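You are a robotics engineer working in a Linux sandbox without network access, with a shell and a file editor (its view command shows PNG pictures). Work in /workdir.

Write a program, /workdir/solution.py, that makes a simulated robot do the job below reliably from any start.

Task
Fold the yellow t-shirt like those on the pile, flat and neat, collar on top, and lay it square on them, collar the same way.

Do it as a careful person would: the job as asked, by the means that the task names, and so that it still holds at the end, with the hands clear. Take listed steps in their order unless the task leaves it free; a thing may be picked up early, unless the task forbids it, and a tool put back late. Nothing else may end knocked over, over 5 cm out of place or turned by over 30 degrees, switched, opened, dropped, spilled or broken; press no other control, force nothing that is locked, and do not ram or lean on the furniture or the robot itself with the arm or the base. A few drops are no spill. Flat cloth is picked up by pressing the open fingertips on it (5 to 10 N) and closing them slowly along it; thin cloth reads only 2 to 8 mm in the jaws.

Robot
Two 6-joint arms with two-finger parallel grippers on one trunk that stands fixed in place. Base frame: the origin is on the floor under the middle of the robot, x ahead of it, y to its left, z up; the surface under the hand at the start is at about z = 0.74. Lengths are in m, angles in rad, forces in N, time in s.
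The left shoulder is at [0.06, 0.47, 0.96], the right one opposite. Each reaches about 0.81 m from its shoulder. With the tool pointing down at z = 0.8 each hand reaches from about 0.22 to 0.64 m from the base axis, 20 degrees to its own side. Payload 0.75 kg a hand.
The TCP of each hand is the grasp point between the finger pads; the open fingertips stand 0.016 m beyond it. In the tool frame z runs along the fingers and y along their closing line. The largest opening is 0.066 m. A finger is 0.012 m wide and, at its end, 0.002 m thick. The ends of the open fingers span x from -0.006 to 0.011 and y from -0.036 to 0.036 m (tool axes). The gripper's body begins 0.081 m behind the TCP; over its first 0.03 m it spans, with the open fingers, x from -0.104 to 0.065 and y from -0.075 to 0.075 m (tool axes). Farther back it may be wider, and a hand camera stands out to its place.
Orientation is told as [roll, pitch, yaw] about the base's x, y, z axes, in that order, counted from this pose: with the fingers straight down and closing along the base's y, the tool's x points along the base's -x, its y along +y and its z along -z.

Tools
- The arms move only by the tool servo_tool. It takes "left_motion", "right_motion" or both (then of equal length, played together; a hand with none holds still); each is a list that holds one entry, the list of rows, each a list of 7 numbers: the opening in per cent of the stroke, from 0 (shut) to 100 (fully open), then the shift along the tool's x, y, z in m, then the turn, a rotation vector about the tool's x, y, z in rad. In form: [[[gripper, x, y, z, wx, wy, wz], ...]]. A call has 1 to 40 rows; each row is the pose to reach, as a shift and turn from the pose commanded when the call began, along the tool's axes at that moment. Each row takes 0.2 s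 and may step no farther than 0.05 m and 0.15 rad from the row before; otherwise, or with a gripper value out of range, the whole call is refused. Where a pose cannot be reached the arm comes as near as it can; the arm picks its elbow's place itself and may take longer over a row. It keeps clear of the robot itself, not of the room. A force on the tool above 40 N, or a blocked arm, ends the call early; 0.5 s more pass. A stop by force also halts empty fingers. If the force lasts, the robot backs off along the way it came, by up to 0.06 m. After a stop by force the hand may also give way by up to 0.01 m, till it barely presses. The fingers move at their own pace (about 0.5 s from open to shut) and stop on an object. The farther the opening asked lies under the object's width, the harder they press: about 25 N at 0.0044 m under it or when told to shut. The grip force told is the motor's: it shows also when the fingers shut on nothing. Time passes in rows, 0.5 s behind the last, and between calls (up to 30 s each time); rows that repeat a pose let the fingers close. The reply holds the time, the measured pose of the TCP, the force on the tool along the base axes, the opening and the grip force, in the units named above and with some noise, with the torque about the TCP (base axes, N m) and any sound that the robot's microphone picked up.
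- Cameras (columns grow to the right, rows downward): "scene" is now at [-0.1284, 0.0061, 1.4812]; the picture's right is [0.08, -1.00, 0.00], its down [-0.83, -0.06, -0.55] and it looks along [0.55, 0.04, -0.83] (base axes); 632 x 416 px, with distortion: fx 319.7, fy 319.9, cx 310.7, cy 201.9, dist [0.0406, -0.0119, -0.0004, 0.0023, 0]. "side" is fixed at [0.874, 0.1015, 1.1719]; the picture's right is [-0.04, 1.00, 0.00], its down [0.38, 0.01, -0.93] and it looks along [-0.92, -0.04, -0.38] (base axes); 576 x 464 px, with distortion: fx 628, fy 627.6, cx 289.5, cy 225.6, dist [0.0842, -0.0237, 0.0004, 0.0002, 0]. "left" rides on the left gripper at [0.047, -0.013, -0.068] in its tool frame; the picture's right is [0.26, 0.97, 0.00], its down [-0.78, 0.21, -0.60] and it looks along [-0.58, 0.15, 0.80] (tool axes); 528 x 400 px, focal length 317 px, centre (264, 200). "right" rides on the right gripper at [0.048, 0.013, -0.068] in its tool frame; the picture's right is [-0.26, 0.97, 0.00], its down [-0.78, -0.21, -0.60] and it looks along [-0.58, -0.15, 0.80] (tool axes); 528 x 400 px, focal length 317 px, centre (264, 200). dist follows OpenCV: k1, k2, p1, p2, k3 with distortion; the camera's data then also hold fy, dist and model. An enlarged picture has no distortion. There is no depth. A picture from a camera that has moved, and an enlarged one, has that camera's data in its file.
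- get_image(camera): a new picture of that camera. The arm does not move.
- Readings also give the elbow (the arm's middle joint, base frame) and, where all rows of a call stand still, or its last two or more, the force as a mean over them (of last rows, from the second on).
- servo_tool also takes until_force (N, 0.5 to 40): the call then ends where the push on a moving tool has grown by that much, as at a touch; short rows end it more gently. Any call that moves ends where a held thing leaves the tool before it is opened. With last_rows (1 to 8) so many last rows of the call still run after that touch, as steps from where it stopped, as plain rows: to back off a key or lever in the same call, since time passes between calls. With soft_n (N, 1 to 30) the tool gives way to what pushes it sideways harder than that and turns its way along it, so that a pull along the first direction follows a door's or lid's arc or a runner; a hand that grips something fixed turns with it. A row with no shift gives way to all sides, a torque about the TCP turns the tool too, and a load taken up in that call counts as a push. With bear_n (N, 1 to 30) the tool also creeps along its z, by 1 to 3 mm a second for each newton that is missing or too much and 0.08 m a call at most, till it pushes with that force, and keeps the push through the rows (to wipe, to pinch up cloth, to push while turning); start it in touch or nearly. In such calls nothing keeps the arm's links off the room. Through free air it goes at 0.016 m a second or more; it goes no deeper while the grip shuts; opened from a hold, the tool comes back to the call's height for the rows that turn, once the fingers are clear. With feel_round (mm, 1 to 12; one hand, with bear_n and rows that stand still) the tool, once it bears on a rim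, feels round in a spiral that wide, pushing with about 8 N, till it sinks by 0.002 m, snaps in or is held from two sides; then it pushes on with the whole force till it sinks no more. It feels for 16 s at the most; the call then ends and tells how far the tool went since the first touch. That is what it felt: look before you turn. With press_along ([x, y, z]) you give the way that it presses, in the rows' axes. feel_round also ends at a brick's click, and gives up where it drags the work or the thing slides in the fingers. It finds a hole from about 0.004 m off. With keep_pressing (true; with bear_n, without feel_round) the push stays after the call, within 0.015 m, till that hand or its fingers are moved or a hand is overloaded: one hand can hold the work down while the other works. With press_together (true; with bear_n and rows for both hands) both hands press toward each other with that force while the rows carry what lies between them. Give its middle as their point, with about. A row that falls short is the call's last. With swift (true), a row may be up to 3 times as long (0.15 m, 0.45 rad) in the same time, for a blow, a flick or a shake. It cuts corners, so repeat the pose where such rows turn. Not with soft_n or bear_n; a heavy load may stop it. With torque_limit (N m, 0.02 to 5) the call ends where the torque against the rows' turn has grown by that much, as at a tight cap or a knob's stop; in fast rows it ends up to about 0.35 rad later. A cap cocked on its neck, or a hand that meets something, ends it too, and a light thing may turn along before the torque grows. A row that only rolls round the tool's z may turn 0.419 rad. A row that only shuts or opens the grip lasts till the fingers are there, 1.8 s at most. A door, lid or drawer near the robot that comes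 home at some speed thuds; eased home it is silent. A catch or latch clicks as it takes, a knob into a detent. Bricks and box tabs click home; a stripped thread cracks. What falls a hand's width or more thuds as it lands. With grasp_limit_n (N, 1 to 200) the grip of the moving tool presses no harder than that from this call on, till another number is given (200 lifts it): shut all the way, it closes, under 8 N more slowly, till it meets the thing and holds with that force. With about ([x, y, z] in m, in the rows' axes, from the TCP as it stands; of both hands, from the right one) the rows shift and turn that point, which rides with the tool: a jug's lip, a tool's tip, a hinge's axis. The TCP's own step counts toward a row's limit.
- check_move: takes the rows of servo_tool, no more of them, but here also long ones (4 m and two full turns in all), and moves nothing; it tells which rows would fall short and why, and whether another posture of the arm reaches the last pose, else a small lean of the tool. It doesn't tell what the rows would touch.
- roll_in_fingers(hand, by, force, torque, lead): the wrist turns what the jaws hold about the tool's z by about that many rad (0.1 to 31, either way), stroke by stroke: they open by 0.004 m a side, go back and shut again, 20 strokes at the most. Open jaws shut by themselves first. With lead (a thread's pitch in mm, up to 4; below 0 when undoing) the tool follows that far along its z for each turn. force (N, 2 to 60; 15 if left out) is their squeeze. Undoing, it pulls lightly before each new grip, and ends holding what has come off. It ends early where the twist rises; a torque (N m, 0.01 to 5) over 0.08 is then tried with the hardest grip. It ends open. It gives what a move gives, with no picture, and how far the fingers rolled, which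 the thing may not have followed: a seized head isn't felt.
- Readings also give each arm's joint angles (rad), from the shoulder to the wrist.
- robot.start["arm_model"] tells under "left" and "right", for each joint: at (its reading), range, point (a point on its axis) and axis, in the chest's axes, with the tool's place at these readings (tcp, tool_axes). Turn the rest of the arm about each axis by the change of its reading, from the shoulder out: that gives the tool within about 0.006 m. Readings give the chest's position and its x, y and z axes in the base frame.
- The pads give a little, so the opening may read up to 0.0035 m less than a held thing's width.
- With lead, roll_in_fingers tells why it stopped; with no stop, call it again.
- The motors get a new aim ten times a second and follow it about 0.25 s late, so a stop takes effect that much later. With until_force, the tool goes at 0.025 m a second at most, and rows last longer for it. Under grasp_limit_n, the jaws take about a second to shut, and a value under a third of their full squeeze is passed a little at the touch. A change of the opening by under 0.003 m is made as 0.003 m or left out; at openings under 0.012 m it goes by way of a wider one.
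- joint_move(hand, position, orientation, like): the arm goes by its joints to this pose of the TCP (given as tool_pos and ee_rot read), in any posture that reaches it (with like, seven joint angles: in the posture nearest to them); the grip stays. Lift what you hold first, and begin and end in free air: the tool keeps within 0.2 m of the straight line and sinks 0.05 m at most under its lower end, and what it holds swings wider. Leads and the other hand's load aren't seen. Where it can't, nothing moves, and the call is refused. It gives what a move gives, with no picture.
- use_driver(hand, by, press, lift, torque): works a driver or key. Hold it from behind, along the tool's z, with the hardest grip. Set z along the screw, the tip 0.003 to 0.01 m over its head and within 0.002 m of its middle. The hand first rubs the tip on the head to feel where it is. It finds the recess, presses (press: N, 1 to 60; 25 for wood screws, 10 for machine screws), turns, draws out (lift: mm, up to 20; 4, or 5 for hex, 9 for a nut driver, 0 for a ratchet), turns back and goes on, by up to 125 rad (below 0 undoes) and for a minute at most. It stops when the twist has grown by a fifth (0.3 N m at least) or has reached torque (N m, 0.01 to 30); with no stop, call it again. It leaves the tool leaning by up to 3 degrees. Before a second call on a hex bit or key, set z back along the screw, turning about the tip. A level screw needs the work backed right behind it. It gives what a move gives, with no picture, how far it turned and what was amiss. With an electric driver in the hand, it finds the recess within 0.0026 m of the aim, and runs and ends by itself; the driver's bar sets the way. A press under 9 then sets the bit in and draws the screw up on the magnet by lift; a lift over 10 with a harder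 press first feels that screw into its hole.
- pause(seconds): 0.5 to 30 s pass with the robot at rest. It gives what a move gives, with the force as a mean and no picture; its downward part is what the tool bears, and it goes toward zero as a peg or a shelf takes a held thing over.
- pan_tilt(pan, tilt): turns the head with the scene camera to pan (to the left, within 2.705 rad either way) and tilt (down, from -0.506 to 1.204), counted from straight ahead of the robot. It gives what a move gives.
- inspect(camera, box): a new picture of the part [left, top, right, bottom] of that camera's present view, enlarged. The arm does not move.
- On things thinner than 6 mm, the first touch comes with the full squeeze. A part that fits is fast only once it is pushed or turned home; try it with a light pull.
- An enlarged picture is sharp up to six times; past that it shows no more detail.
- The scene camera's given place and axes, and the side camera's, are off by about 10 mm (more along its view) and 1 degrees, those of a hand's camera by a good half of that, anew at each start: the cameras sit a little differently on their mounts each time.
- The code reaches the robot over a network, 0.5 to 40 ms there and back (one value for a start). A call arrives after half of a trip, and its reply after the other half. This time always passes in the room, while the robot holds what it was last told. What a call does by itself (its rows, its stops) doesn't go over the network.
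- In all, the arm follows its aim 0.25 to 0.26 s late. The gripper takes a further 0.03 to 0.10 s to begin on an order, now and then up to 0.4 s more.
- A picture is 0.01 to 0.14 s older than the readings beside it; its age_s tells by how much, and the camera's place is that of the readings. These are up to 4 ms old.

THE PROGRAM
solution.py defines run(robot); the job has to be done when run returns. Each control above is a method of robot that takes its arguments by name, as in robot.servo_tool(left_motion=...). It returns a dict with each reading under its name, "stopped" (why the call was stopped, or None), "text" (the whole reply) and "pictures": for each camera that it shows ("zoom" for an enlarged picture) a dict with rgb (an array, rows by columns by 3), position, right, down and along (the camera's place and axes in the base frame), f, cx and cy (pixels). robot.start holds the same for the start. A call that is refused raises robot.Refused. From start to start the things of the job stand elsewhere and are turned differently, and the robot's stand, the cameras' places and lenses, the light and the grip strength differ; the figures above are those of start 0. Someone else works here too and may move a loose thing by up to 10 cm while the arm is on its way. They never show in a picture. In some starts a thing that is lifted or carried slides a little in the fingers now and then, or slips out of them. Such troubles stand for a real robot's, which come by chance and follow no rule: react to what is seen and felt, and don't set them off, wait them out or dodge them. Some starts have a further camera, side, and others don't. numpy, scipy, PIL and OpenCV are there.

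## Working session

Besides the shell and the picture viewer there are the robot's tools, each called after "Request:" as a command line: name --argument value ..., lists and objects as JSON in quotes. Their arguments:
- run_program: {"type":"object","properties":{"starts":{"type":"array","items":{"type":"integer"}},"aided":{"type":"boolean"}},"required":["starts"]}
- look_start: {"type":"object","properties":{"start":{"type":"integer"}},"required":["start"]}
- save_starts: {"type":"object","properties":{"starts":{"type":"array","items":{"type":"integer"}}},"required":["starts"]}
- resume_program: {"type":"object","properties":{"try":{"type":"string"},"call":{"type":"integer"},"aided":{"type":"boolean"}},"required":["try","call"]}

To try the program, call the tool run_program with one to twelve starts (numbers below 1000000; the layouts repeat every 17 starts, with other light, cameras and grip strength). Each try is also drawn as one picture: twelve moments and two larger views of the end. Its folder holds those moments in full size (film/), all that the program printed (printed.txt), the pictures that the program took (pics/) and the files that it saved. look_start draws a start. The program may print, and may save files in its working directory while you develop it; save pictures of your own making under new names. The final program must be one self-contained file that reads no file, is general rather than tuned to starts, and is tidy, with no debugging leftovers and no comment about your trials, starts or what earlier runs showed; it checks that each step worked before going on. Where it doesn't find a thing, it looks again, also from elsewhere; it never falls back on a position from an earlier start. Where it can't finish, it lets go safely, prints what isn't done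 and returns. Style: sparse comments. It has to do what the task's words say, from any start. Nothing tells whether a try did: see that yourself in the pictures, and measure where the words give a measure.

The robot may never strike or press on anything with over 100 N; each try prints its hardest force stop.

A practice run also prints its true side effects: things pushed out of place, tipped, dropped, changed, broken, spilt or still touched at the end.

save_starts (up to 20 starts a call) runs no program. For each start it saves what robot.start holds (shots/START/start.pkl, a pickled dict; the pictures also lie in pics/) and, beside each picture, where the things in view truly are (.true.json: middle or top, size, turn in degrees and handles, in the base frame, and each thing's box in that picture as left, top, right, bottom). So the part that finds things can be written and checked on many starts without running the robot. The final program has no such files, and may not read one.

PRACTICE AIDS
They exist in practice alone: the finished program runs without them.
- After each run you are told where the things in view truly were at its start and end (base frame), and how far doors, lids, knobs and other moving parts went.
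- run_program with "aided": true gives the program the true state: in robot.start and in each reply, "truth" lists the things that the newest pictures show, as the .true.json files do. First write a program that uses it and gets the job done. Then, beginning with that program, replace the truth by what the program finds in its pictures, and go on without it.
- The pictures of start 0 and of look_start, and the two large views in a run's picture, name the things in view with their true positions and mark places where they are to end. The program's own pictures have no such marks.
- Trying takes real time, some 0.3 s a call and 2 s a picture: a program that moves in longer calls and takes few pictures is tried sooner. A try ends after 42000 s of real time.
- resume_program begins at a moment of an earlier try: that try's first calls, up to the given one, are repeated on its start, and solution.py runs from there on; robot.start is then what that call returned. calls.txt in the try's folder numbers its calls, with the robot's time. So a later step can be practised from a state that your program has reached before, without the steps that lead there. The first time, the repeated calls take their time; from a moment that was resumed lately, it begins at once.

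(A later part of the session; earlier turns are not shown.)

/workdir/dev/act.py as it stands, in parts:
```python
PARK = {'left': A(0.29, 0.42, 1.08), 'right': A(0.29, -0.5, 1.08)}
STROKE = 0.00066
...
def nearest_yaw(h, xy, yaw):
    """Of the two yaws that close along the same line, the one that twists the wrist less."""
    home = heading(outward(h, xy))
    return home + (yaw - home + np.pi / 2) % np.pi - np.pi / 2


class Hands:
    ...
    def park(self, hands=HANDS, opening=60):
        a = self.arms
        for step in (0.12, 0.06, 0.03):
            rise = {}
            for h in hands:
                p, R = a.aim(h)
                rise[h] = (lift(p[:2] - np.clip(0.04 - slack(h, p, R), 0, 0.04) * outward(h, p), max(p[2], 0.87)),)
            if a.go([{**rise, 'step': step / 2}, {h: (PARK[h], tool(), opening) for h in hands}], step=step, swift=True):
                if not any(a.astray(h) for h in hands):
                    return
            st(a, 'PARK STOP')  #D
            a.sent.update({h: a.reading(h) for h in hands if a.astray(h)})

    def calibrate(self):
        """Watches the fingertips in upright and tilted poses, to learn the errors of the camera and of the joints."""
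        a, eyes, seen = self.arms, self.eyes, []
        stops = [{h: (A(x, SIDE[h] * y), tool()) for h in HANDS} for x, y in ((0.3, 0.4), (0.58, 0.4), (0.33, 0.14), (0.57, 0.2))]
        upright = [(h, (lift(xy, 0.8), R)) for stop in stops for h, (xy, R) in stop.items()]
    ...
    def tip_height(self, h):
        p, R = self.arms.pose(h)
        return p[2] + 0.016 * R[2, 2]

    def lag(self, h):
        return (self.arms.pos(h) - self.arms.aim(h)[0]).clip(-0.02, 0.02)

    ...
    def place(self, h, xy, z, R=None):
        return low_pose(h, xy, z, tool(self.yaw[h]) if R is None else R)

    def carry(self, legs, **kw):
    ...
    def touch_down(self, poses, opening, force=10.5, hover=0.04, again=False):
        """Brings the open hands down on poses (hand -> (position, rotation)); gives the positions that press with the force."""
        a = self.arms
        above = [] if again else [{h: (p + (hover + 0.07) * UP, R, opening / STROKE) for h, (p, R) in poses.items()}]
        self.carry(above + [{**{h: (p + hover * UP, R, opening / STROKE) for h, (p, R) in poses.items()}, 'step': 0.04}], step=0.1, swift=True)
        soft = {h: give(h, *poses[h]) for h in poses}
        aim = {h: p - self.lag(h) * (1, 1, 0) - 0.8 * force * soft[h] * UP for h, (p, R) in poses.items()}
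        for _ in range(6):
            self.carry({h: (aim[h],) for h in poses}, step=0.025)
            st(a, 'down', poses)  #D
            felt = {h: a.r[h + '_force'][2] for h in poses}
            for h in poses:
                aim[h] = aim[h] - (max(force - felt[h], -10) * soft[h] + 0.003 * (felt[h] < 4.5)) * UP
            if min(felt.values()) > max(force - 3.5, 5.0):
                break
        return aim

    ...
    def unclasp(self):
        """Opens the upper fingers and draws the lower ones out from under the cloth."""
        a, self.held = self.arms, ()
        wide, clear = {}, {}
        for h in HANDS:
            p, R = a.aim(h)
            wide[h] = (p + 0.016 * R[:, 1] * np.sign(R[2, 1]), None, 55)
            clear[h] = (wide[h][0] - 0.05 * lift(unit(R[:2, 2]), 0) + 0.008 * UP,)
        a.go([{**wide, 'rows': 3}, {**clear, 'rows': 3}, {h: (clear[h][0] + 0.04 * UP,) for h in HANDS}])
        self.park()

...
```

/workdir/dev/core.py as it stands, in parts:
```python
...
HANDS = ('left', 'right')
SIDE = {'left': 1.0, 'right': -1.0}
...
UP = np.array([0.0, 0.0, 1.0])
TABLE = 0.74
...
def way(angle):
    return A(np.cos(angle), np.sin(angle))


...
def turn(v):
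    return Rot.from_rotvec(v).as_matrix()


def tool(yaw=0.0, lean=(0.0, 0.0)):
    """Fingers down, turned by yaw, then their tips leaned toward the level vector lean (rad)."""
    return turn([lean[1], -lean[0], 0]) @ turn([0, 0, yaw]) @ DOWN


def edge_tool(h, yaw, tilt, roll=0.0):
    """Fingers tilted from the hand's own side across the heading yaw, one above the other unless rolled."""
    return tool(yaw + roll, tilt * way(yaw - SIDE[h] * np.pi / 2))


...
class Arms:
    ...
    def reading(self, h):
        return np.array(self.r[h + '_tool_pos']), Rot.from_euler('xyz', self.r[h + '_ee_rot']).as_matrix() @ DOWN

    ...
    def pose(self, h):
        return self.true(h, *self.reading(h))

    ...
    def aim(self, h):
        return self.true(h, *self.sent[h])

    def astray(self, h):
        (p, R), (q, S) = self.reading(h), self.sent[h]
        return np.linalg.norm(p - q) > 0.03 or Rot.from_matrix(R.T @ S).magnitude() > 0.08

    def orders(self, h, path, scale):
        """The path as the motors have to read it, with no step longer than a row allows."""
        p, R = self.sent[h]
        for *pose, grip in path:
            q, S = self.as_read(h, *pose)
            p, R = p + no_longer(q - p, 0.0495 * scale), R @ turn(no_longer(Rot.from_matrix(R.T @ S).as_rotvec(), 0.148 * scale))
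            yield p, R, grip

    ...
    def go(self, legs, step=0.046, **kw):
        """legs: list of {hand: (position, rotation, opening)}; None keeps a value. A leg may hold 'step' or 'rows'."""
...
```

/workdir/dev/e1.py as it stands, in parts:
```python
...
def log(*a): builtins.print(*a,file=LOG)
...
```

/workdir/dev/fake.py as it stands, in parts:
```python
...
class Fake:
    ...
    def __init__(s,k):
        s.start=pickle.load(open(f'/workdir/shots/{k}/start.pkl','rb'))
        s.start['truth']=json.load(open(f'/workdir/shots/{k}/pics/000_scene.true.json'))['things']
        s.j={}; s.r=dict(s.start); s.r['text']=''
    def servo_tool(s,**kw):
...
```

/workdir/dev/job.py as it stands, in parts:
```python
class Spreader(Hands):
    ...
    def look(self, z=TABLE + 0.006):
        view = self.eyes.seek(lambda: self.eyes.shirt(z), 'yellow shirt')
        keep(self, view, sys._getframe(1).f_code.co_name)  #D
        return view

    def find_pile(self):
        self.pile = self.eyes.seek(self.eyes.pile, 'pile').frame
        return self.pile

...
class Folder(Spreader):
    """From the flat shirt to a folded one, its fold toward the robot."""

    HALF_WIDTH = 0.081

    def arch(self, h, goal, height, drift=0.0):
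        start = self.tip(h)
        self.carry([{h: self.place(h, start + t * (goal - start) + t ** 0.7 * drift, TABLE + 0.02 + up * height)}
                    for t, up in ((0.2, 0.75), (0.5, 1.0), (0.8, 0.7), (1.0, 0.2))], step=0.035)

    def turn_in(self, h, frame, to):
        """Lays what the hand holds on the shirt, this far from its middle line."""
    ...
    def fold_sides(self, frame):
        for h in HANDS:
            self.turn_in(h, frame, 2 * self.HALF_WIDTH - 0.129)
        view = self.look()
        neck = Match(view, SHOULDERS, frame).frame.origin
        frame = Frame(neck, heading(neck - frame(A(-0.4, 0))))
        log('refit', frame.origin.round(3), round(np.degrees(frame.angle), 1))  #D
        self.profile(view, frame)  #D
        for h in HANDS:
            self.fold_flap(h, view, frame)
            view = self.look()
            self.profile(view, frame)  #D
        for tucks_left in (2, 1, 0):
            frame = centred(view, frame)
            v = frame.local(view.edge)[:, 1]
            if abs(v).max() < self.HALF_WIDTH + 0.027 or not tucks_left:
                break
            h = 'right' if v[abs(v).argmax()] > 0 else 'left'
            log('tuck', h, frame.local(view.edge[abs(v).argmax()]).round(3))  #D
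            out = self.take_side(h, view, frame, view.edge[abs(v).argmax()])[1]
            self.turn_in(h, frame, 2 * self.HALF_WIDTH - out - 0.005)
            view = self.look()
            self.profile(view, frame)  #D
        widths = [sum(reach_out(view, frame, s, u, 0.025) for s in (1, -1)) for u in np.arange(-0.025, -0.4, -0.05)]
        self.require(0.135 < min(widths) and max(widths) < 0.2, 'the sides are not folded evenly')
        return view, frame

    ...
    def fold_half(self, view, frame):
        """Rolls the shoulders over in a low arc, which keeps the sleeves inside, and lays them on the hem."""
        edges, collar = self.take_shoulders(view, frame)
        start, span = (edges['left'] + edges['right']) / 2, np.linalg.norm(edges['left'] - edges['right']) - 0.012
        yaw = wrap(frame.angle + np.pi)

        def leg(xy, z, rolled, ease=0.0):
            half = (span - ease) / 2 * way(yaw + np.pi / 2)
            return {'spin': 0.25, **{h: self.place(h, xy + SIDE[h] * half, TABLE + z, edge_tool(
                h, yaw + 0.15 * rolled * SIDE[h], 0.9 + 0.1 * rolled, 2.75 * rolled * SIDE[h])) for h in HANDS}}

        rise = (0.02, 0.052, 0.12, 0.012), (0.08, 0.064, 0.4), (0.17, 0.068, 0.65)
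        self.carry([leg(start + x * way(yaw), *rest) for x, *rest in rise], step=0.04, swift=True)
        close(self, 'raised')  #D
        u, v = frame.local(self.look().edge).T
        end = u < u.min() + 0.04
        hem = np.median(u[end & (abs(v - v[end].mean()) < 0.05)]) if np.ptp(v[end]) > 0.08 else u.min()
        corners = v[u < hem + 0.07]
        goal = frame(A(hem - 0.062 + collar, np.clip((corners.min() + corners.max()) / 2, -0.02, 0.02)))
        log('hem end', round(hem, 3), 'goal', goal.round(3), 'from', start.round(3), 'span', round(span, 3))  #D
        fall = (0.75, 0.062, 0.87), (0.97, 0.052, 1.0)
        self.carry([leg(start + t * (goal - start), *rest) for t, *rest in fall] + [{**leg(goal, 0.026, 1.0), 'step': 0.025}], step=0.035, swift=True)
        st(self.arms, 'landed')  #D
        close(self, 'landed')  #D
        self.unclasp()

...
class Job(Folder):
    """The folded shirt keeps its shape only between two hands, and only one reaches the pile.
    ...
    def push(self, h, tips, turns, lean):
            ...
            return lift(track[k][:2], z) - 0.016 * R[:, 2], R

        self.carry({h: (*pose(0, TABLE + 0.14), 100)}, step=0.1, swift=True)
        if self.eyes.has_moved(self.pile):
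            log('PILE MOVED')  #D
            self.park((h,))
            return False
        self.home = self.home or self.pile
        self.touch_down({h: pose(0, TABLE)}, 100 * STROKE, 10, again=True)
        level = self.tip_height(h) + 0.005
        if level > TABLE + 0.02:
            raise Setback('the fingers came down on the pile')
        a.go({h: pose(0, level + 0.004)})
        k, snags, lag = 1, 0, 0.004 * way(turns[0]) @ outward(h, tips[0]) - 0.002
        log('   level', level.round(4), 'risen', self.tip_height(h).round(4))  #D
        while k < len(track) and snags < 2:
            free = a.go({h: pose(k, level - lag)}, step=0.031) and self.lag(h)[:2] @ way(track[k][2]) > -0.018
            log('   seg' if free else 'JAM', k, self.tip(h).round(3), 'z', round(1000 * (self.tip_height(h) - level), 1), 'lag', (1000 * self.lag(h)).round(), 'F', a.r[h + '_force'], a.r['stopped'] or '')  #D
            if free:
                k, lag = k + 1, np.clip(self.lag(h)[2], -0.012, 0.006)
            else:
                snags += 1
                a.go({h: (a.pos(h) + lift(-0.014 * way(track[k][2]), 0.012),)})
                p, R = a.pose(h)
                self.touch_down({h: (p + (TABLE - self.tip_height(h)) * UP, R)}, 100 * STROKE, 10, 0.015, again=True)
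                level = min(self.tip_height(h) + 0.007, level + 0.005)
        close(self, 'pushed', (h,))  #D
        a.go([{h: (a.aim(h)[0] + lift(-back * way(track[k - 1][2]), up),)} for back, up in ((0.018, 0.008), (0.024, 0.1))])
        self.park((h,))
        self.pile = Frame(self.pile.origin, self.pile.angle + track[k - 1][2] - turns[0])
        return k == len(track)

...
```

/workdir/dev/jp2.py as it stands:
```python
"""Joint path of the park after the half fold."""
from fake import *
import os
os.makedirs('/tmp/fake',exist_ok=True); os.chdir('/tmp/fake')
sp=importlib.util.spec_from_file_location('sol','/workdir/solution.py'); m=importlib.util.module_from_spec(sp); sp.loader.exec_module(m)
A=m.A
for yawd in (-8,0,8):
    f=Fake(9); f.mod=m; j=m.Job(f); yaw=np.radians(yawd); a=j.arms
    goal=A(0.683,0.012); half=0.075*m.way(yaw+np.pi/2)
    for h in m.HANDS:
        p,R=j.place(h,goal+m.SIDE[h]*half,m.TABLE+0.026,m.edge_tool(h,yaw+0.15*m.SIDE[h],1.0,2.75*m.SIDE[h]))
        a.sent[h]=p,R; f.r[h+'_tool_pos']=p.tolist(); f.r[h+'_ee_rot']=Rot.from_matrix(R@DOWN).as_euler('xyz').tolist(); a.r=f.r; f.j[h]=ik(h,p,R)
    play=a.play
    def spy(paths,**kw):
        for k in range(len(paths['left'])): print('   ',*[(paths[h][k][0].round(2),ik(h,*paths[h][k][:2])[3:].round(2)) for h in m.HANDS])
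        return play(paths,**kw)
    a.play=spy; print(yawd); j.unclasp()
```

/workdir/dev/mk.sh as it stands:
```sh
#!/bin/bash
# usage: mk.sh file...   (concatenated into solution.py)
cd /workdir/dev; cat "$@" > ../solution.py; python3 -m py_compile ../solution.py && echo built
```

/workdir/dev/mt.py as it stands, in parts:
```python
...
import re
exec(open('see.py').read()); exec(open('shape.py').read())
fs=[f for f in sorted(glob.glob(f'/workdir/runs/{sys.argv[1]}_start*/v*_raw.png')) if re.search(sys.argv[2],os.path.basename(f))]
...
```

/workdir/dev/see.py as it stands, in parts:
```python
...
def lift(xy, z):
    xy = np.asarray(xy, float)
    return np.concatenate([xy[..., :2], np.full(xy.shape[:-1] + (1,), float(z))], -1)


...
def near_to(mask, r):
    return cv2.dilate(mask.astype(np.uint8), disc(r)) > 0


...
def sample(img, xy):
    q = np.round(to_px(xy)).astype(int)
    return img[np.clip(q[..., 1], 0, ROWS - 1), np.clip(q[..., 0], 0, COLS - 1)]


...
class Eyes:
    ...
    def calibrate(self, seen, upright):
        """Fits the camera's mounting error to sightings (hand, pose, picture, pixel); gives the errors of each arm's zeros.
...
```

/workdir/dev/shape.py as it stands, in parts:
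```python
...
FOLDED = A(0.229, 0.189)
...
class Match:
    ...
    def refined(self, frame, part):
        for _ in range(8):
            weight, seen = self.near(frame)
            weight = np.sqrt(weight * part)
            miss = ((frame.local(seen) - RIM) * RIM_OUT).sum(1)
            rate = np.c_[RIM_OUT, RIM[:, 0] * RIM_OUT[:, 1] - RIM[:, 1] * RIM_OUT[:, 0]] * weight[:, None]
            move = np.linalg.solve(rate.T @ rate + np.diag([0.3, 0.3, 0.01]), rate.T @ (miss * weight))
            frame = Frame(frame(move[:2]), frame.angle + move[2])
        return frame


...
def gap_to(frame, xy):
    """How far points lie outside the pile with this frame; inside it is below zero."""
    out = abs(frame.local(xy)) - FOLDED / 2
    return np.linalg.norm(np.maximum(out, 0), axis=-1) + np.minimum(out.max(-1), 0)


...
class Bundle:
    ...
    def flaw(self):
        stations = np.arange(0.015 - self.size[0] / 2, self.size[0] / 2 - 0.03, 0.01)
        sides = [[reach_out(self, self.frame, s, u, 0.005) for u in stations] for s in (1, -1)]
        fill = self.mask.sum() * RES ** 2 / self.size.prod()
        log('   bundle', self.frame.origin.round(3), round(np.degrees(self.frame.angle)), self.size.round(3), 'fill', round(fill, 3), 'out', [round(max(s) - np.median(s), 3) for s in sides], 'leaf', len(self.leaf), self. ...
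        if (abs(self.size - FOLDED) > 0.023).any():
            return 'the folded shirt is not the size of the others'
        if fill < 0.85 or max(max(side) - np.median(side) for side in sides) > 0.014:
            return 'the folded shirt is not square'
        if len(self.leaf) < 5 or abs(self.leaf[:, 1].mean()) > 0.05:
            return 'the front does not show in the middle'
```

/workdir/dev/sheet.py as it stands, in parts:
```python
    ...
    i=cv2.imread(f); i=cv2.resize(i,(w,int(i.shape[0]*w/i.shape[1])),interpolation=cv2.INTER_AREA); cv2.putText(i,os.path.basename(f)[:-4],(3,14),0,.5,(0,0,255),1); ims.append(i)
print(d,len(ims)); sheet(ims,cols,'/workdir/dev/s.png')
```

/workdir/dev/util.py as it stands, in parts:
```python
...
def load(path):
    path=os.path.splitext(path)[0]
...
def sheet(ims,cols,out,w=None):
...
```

```bash
cd /workdir/runs; for d in 026_*; do echo == $d; grep -E "^   bundle|^tuck|^hem end|^\[" $d/log.txt | awk '!s[$0]++' | sed 's/np.float64//g' | cut -c1-130 | grep -v "^\[" | sed -n '1,4p'; grep "^\[" $d/log.txt | tail -1;  grep profile $d/log.txt | tail -2; done; python3 -c "
import json;print(json.load(open('/workdir/runs/026_start100/v23_bundle.json'))['all'])"
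```

```text
== 026_start100
hem end -0.411 goal [0.683 0.009] from [ 0.296 -0.013] span 0.147
   bundle [0.618 0.001] 3 [0.235 0.199] fill 0.874 out [(0.002), (0.004)] leaf 115 [ 0.002 -0.008]
   bundle [0.617 0.002] 5 [0.234 0.197] fill 0.888 out [(0.002), (0.002)] leaf 116 [ 0.003 -0.009]
   bundle [ 0.344 -0.026] -2 [0.223 0.213] fill 0.891 out [(0.002), (0.005)] leaf 117 [-0.015  0.   ]
['ends']
   profile left [82, 83, 82, 82, 81, 82, 85, 91]
   profile right [91, 90, 86, 84, 82, 81, 81, 79]
== 026_start101
hem end -0.415 goal [0.683 0.012] from [0.298 0.061] span 0.15
   bundle [0.607 0.023] -8 [0.228 0.19 ] fill 0.892 out [(0.004), (0.003)] leaf 137 [ 0.011 -0.022]
['ends', 'pair']
   profile left [84, 87, 83, 83, 82, 81, 85, 86]
   profile right [77, 78, 80, 82, 83, 83, 82, 79]
== 026_start102
hem end -0.407 goal [ 0.674 -0.007] from [0.293 0.033] span 0.139
   bundle [ 0.618 -0.003] -1 [0.224 0.179] fill 0.903 out [(0.002), (0.002)] leaf 131 [-0.009 -0.024]
   bundle [ 0.618 -0.004] -1 [0.224 0.18 ] fill 0.899 out [(0.002), (0.003)] leaf 130 [-0.009 -0.024]
   bundle [0.347 0.001] -1 [0.217 0.185] fill 0.917 out [(0.003), (0.002)] leaf 128 [-0.021 -0.024]
['ends', 'pair']
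   profile left [78, 78, 77, 81, 81, 82, 85, 83]
   profile right [72, 75, 78, 81, 84, 83, 87, 85]
== 026_start103
hem end -0.408 goal [0.68  0.007] from [ 0.298 -0.004] span 0.16
   bundle [0.615 0.005] 0 [0.223 0.193] fill 0.9 out [(0.003), (0.005)] leaf 120 [ 0.003 -0.02 ]
   bundle [0.615 0.005] 0 [0.222 0.195] fill 0.897 out [(0.003), (0.007)] leaf 119 [ 0.003 -0.02 ]
   bundle [0.343 0.005] -3 [0.217 0.198] fill 0.906 out [(0.004), (0.006)] leaf 124 [-0.007 -0.017]
['ends', 'pair']
   profile left [83, 83, 81, 83, 83, 89, 90, 90]
   profile right [88, 86, 86, 86, 86, 87, 85, 77]
== 026_start104
hem end -0.405 goal [0.683 0.002] from [ 0.302 -0.005] span 0.162
   bundle [0.622 0.001] 5 [0.219 0.194] fill 0.895 out [(0.004), (0.005)] leaf 114 [ 0.015 -0.019]
   bundle [0.623 0.001] 4 [0.22  0.194] fill 0.895 out [(0.003), (0.004)] leaf 114 [ 0.015 -0.019]
   bundle [ 0.353 -0.022] 10 [0.214 0.205] fill 0.91 out [(0.004), (0.006)] leaf 147 [-0.004 -0.017]
['ends']
   profile left [89, 90, 90, 88, 92, 91, 89, 89]
   profile right [85, 85, 87, 89, 89, 86, 80, 70]
== 026_start105
hem end -0.408 goal [ 0.677 -0.004] from [0.3   0.033] span 0.164
   bundle [0.616 0.007] -8 [0.218 0.199] fill 0.896 out [(0.002), (0.003)] leaf 150 [-0.003 -0.01 ]
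   bundle [0.616 0.007] -8 [0.219 0.199] fill 0.895 out [(0.002), (0.004)] leaf 149 [-0.003 -0.01 ]
   bundle [0.353 0.043] -6 [0.216 0.211] fill 0.901 out [(0.006), (0.004)] leaf 127 [-0.021 -0.016]
['ends', 'pair']
   profile left [101, 103, 101, 97, 95, 93, 87, 79]
   profile right [73, 72, 72, 78, 83, 85, 86, 82]
== 026_start106
hem end -0.409 goal [ 0.675 -0.006] from [0.286 0.011] span 0.155
   bundle [ 0.613 -0.008] 3 [0.23  0.195] fill 0.859 out [(0.003), (0.005)] leaf 140 [ 0.005 -0.014]
   bundle [ 0.612 -0.008] 1 [0.228 0.193] fill 0.877 out [(0.001), (0.005)] leaf 142 [ 0.007 -0.013]
   bundle [ 0.332 -0.033] 11 [0.217 0.197] fill 0.908 out [(0.002), (0.005)] leaf 162 [-0.001 -0.021]
['ends', 'pair']
   profile left [82, 82, 82, 83, 85, 85, 83, 79]
   profile right [84, 84, 85, 87, 88, 88, 96, 96]
== 026_start107
hem end -0.412 goal [0.675 0.004] from [ 0.291 -0.   ] span 0.16
   bundle [0.597 0.001] -1 [0.224 0.188] fill 0.91 out [(0.001), (0.003)] leaf 174 [ 0.011 -0.012]
   bundle [0.596 0.001] 0 [0.224 0.19 ] fill 0.903 out [(0.002), (0.002)] leaf 173 [ 0.011 -0.012]
   bundle [0.331 0.008] 3 [0.22  0.198] fill 0.91 out [(0.002), (0.006)] leaf 160 [ 0.003 -0.014]
['ends', 'pair']
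   profile left [84, 86, 85, 84, 85, 85, 81, 74]
   profile right [87, 90, 90, 91, 92, 92, 88, 77]
== 026_start108
hem end -0.406 goal [0.682 0.008] from [0.299 0.015] span 0.158
   bundle [0.609 0.007] 0 [0.222 0.194] fill 0.908 out [(0.0), (0.002)] leaf 135 [ 0.017 -0.019]
   bundle [0.609 0.007] 0 [0.222 0.194] fill 0.911 out [(0.002), (0.002)] leaf 135 [ 0.017 -0.019]
   bundle [0.337 0.008] 7 [0.22  0.207] fill 0.911 out [(0.004), (0.002)] leaf 145 [ 0.006 -0.025]
['ends', 'pair']
   profile left [86, 86, 90, 93, 92, 91, 90, 95]
   profile right [84, 87, 89, 90, 91, 88, 87, 80]
== 026_start109
hem end -0.416 goal [ 0.685 -0.001] from [ 0.299 -0.013] span 0.154
   bundle [ 0.612 -0.006] 2 [0.227 0.193] fill 0.898 out [(0.002), (0.005)] leaf 141 [ 0.019 -0.012]
   bundle [ 0.611 -0.006] 5 [0.226 0.193] fill 0.9 out [(0.005), (0.006)] leaf 142 [ 0.019 -0.014]
   bundle [ 0.342 -0.02 ] 11 [0.219 0.197] fill 0.909 out [(0.002), (0.004)] leaf 130 [ 0.005 -0.006]
['ends']
   profile left [80, 83, 83, 85, 84, 86, 85, 75]
   profile right [85, 85, 83, 81, 86, 86, 84, 88]
== 026_start110
hem end -0.412 goal [ 0.673 -0.001] from [ 0.29 -0.  ] span 0.156
   bundle [0.609 0.006] 3 [0.231 0.201] fill 0.895 out [(0.005), (0.002)] leaf 124 [ 0.008 -0.017]
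   bundle [0.609 0.005] 1 [0.23  0.202] fill 0.893 out [(0.003), (0.003)] leaf 123 [ 0.009 -0.017]
   bundle [ 0.357 -0.018] -1 [0.221 0.207] fill 0.915 out [(0.002), (0.003)] leaf 131 [ 0.002 -0.019]
['ends', 'pair']
   profile left [91, 92, 91, 89, 88, 87, 83, 83]
   profile right [78, 77, 76, 82, 84, 91, 92, 90]
== 026_start111
hem end -0.408 goal [0.677 0.011] from [0.294 0.035] span 0.147
   bundle [0.608 0.018] -6 [0.223 0.203] fill 0.902 out [(0.004), (0.007)] leaf 85 [ 0.009 -0.017]
   bundle [0.609 0.018] -4 [0.225 0.201] fill 0.901 out [(0.004), (0.006)] leaf 85 [ 0.008 -0.017]
   bundle [0.346 0.046] -2 [0.224 0.2  ] fill 0.898 out [(0.003), (0.002)] leaf 103 [ 0.001 -0.019]
['ends', 'pair']
   profile left [78, 78, 80, 85, 87, 88, 85, 89]
   profile right [80, 82, 84, 87, 89, 90, 88, 83]
[{'name': 'yellow t-shirt', 'centre': [0.339, -0.028, 0.795], 'corners': [[0.249, -0.112, 0.81], [0.425, -0.13, 0.779], [0.437, 0.075, 0.788], [0.261, 0.067, 0.785]], 'top_z': 0.823, 'own_corners': [[0.445, 0.003, 0.798], [0.407, -0.059, 0.794], [0.332, -0.086, 0.79], [0.351, -0.048, 0.786]], 'lies_open': 0.29, 'neck': [0.449, -0.008, 0.795]}]
```

```bash
cd /workdir/runs; python3 - <<'EOF'
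import glob,json,numpy as np
for d in sorted(glob.glob('/workdir/runs/026_*')):
    F=sorted(glob.glob(d+'/v*_bundle.json')); T=[json.load(open(f)) for f in F]
    last=T[-1]; w=[t for t in last['all'] if 'white' in t['name']]
    s=''
    if w:
        w=w[0]; a=np.radians(w['yaw']+90); M=np.array([[np.cos(a),-np.sin(a)],[np.sin(a),np.cos(a)]])
        c=np.array(last['truth']['corners']); s=str((np.c_[(c[:,:2]-w['centre'][:2])@M,c[:,2]-0.782]*1000).round().astype(int).tolist())+' neck '+str(((np.array(last['truth']['neck'][:2])-w['centre'][:2])@M*1000).round())
    print(d[-3:],[t['truth']['top_z'] for t in T],s)
print(w)
EOF
```

```text
100 [0.79, 0.79, 0.823, 0.823, 0.823, 0.824, 0.824] [[83, -102, -6], [88, 102, 5], [-88, 86, 3], [-95, -94, 27]] neck [103.  19.]
101 [0.784] [[193, 265, -19], [182, 434, -31], [-15, 425, -33], [-16, 252, -22]] neck [191. 339.]
102 [0.785, 0.785, 0.821, 0.821, 0.821, 0.821, 0.821] [[104, -84, 5], [111, 66, 4], [-93, 89, 17], [-105, -75, 18]] neck [93. -8.]
103 [0.782, 0.782, 0.819, 0.819, 0.819, 0.819] [[-96, -97, 17], [87, -95, 21], [108, 76, 12], [-98, 82, 21]] neck [100.   1.]
104 [0.79, 0.79, 0.831, 0.831, 0.831, 0.831] [[-79, -94, 13], [97, -92, 17], [78, 99, 13], [-89, 91, 15]] neck [103.  15.]
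105 [0.785, 0.785, 0.824, 0.824, 0.824, 0.823] [[-99, -94, 25], [100, -95, 11], [81, 102, 3], [-90, 87, 23]] neck [97. -5.]
106 [0.788, 0.788, 0.824, 0.824, 0.824, 0.824] [[-93, -85, 26], [100, -78, 4], [95, 94, 23], [-106, 81, 23]] neck [100.   7.]
107 [0.782, 0.782, 0.819, 0.819, 0.819, 0.819] [[96, -88, 11], [96, 95, 6], [-98, 91, 28], [-86, -104, 18]] neck [104.   9.]
108 [0.786, 0.786, 0.819, 0.819, 0.82, 0.822] [[95, -97, 20], [101, 93, 15], [-96, 92, 20], [-96, -90, 26]] neck [108.  -1.]
109 [0.784, 0.784, 0.824, 0.824, 0.823, 0.823, 0.824] [[104, -83, 19], [99, 92, 6], [-97, 89, 20], [-92, -82, 10]] neck [106.  23.]
110 [0.789, 0.789, 0.822, 0.822, 0.823, 0.823] [[-100, -93, 26], [92, -101, 19], [91, 93, 1], [-97, 87, 19]] neck [108.  -8.]
111 [0.783, 0.783, 0.82, 0.82, 0.82, 0.82] [[-96, -97, 23], [95, -81, 10], [101, 92, 19], [-94, 86, 19]] neck [104.   6.]
{'name': 'folded white t-shirt', 'centre': [0.394, -0.284, 0.771], 'size': [0.189, 0.229, 0.021], 'yaw': -67.0, 'tilt': 0, 'foot_top_z': [0.761, 0.782]}
```

```bash
cd /workdir/dev; python3 - <<'EOF'
from util import *
ims=[]
for k in (100,102,103,104,105,106,107,108,109,110,111):
    f=glob.glob(f'/workdir/runs/026_start{k}/v*_home.jpg')[0]; im=cv2.imread(f)
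    b,g,r=[im[...,i].astype(float) for i in range(3)]; m=((r>100)&(g>0.65*r)&(b<0.55*r)).astype(np.uint8); m[:im.shape[0]//4]=0
    n,lab,st,c=cv2.connectedComponentsWithStats(m); i=1+st[1:,4].argmax(); s=int(max(st[i,2:4])*1.35)
    o=cv2.resize(cv2.getRectSubPix(im,(s,s),tuple(c[i])),(400,400),interpolation=cv2.INTER_CUBIC); cv2.putText(o,str(k),(2,14),0,.5,(255,255,255),1); ims.append(o)
sheet(ims,4,'/workdir/dev/s.png')
EOF
```

```text
(no output)
```

View /workdir/dev/s.png

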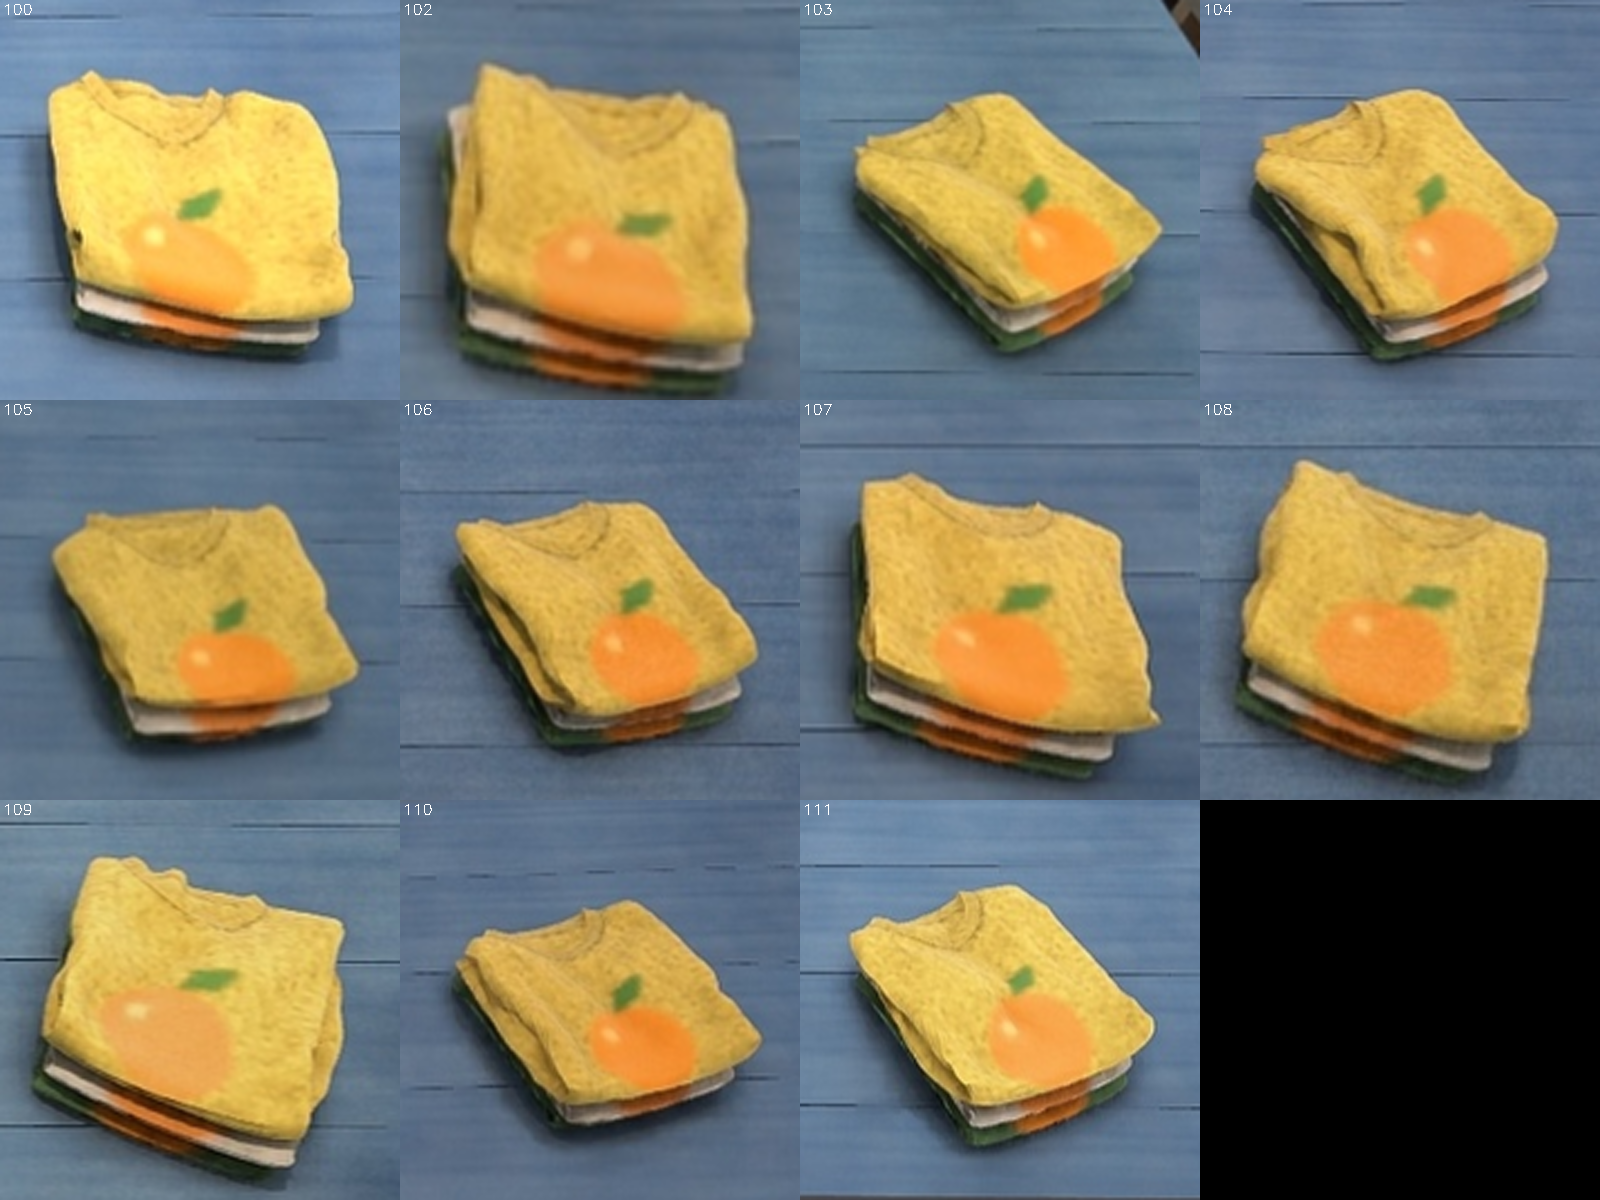

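```bash
cd /workdir/dev; for f in core see shape act push job; do cp $f.py ${f}_026.py; done
python3 - <<'EOF'
def sub(fn, a, b, n=1):
    s=open(fn).read(); assert s.count(a)>=1, (fn,a); open(fn,'w').write(s.replace(a,b,n))
sub('core.py','''    def orders(self, h, path, scale):''','''    def flipped(self, h):
        return self.r[h + '_joint angles'][5] < 0 or abs(self.r[h + '_joint angles'][4]) > 2

    def unflip(self, h, p):
        """Goes to p by the joints, fingers down, in the posture in which the arm began."""
        self.r = self.robot.joint_move(hand=h, position=p.tolist(), orientation=[0, 0, 0], like=self.robot.start[h + '_joint angles'])
        self.sent[h] = self.reading(h)

    def orders(self, h, path, scale):''')
sub('act.py','''                if not any(a.astray(h) for h in hands):
                    return
            st(a, 'PARK STOP')  #D
            a.sent.update({h: a.reading(h) for h in hands if a.astray(h)})
''','''                if not any(a.astray(h) for h in hands):
                    break
            st(a, 'PARK STOP')  #D
            a.sent.update({h: a.reading(h) for h in hands if a.astray(h)})
        for h in hands:
            if a.flipped(h):
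                log('FLIPPED', a.r[h + '_joint angles'])  #D
                a.unflip(h, PARK[h])
''')
sub('act.py','''        wide, clear = {}, {}
''','''        wide, clear, back = {}, {}, {}
''')
sub('act.py','''        a.go([{**wide, 'rows': 3}, {**clear, 'rows': 3}, {h: (clear[h][0] + 0.04 * UP,) for h in HANDS}])
''','''            back[h] = (clear[h][0] + 0.07 * UP, R @ turn([0, 0, 0.6 * SIDE[h]]))
        a.go([{**wide, 'rows': 3}, {**clear, 'rows': 3}, {h: (clear[h][0] + 0.04 * UP,) for h in HANDS}, back])
''')
sub('job.py','''        self.touch_down({h: pose(0, TABLE)}, 100 * STROKE, 10, again=True)
        level = self.tip_height(h) + 0.005
''','''        self.touch_down({h: pose(0, TABLE + 0.01)}, 100 * STROKE, 10, again=True)
        level = self.tip_height(h) + 0.004
''')
sub('job.py',"self.lag(h)[:2] @ way(track[k][2]) > -0.018","self.lag(h)[:2] @ way(track[k][2]) > -0.018 and a.r[h + '_force'][2] < 18")
sub('job.py',"(p + (TABLE - self.tip_height(h)) * UP, R)}","(p + (level - self.tip_height(h)) * UP, R)}")
sub('job.py',"min(self.tip_height(h) + 0.007, level + 0.005)","min(self.tip_height(h) + 0.006, level + 0.005)")
sub('act.py','        for _ in range(6):\n            self.carry({h: (aim[h],)','        for _ in range(8):\n            self.carry({h: (aim[h],)')
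sub('job.py','HALF_WIDTH = 0.081','HALF_WIDTH = 0.078')
sub('job.py','max(widths) < 0.2,','max(widths) < 0.197,')
sub('job.py','0.135 < min(widths)','0.13 < min(widths)')
sub('job.py','hem - 0.062 + collar','hem - 0.066 + collar')
sub('shape.py','abs(self.size - FOLDED) > 0.023','abs(self.size - FOLDED) > 0.024')
sub('fake.py',"s.r['text']=''","s.r['text']=''")
EOF
cat > exp27.py <<'EOF'


def run(robot):
    job = Job(robot); a = job.arms
    job.calibrate()
    def rolled(yaw):
        goal = A(0.683, 0.012); half = 0.075 * way(yaw + np.pi / 2)
        def leg(xy, z, r): return {'spin': 0.25, **{h: job.place(h, xy + SIDE[h] * half, TABLE + z, edge_tool(h, yaw + 0.15 * r * SIDE[h], 0.9 + 0.1 * r, 2.75 * r * SIDE[h])) for h in HANDS}}
        a.go([leg(A(0.32, 0.03), 0.2, 0.1), leg(A(0.4, 0.03), 0.17, 0.4), leg(A(0.5, 0.03), 0.17, 0.65), leg(A(0.62, 0.02), 0.15, 0.87), leg(goal, 0.1, 1.0), leg(goal, 0.04, 1.0)], step=0.06, swift=True)
        st(a, 'rolled')
    def joints(tag): log(tag, round(a.r['t'], 1), [a.r[h + '_joint angles'] for h in HANDS])
    for yaw in (-0.16, 0.16):
        rolled(yaw); joints('at goal'); job.unclasp(); joints('new unclasp')
        rolled(yaw); a.go({h: (a.aim(h)[0] + A(-0.03, 0.04 * SIDE[h], 0.05),) for h in HANDS})
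        try: job.park()
        except robot.Refused as e: log('REFUSED', e)
        joints('old unclasp'); st(a, 'parked')
    for xy, yaw in ((A(0.3, -0.48), 1.5), (A(0.38, -0.05), -1.5), (A(0.33, -0.4), 0)):
        R = tool(nearest_yaw('right', xy, yaw), 0.33 * way(yaw))
        if gap_to(job.find_pile(), xy) < 0.06 or sample(near_to(job.look().mask, 30), xy): continue
        job.touch_down({'right': (lift(xy, TABLE + 0.01) - 0.016 * R[:, 2], R)}, 100 * STROKE, 10); log('level', job.tip_height('right')); job.park()
EOF
./mk.sh core.py e1.py see.py shape.py act.py push.py job.py; python3 jp2.py | sed 's/array//g' | grep -E "JOINT|LOW|CLOSE|^-?[0-9]"; ./mk.sh core.py e1.py see.py shape.py act.py push.py job.py exp27.py
```

```text
built
-8
0
8
built
```

Request:
run_program --starts '[112,113,114,115]' --aided true

```text
start 112: the program ran to its end; ended at 90 s after 84 calls; force stops 0; side effects: none; picture: runs/027_start112/film.png
truly, at the start (base frame, m): yellow t-shirt middle [0.408, 0.106, 0.768], its own corners (two of the hem, then the upper outer ends) [[0.343, 0.097, 0.742], [0.405, 0.028, 0.742], [0.444, 0.016, 0.741], [0.335, 0.163, 0.741]], the middle of its top edge [0.508, 0.127, 0.742], 21% lying open; folded white t-shirt middle [0.506, -0.365, 0.771], turned -82.0 degrees; folded green t-shirt middle [0.506, -0.356, 0.75], turned -84.0 degrees
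truly, at the end (base frame, m): yellow t-shirt middle [0.408, 0.106, 0.768], its own corners (two of the hem, then the upper outer ends) [[0.343, 0.097, 0.742], [0.405, 0.028, 0.742], [0.444, 0.016, 0.741], [0.335, 0.163, 0.741]], the middle of its top edge [0.508, 0.127, 0.742], 21% lying open; folded white t-shirt middle [0.506, -0.365, 0.771], turned -82.0 degrees; folded green t-shirt middle [0.506, -0.356, 0.75], turned -84.0 degrees

start 113: the program ran to its end; ended at 82 s after 77 calls; force stops 0; side effects: none; picture: runs/027_start113/film.png
truly, at the start (base frame, m): yellow t-shirt middle [0.479, 0.067, 0.768], its own corners (two of the hem, then the upper outer ends) [[0.414, 0.077, 0.742], [0.453, -0.006, 0.742], [0.486, -0.029, 0.741], [0.425, 0.144, 0.741]], the middle of its top edge [0.58, 0.058, 0.742], 20% lying open; folded white t-shirt middle [0.467, -0.392, 0.771], turned -119.0 degrees; folded green t-shirt middle [0.465, -0.384, 0.75], turned -121.0 degrees
truly, at the end (base frame, m): yellow t-shirt middle [0.479, 0.067, 0.768], its own corners (two of the hem, then the upper outer ends) [[0.414, 0.077, 0.742], [0.453, -0.006, 0.742], [0.486, -0.029, 0.741], [0.425, 0.144, 0.741]], the middle of its top edge [0.58, 0.058, 0.742], 20% lying open; folded white t-shirt middle [0.467, -0.392, 0.771], turned -119.0 degrees; folded green t-shirt middle [0.465, -0.384, 0.75], turned -121.0 degrees

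start 114: the program ran to its end; ended at 69 s after 65 calls; force stops 0; side effects: none; picture: runs/027_start114/film.png
truly, at the start (base frame, m): yellow t-shirt middle [0.42, 0.076, 0.768], its own corners (two of the hem, then the upper outer ends) [[0.355, 0.088, 0.742], [0.392, 0.004, 0.742], [0.425, -0.021, 0.741], [0.368, 0.154, 0.741]], the middle of its top edge [0.521, 0.065, 0.742], 20% lying open; folded white t-shirt middle [0.461, -0.359, 0.771], turned -88.0 degrees; folded green t-shirt middle [0.459, -0.355, 0.75], turned -90.0 degrees
truly, at the end (base frame, m): yellow t-shirt middle [0.42, 0.076, 0.768], its own corners (two of the hem, then the upper outer ends) [[0.355, 0.088, 0.742], [0.392, 0.004, 0.742], [0.425, -0.021, 0.741], [0.368, 0.154, 0.741]], the middle of its top edge [0.521, 0.065, 0.742], 20% lying open; folded white t-shirt middle [0.461, -0.359, 0.771], turned -88.0 degrees; folded green t-shirt middle [0.459, -0.355, 0.75], turned -90.0 degrees

start 115: the program ran to its end; ended at 81 s after 75 calls; force stops 0; side effects: none; picture: runs/027_start115/film.png
truly, at the start (base frame, m): yellow t-shirt middle [0.43, 0.149, 0.768], its own corners (two of the hem, then the upper outer ends) [[0.367, 0.166, 0.742], [0.397, 0.079, 0.742], [0.427, 0.052, 0.741], [0.385, 0.231, 0.741]], the middle of its top edge [0.53, 0.13, 0.742], 20% lying open
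truly, at the end (base frame, m): yellow t-shirt middle [0.43, 0.149, 0.768], its own corners (two of the hem, then the upper outer ends) [[0.367, 0.166, 0.742], [0.397, 0.079, 0.742], [0.427, 0.052, 0.741], [0.385, 0.231, 0.741]], the middle of its top edge [0.53, 0.13, 0.742], 20% lying open; folded white t-shirt middle [0.503, -0.381, 0.771], turned -113.0 degrees; folded green t-shirt middle [0.501, -0.372, 0.75], turned -115.0 degrees
```

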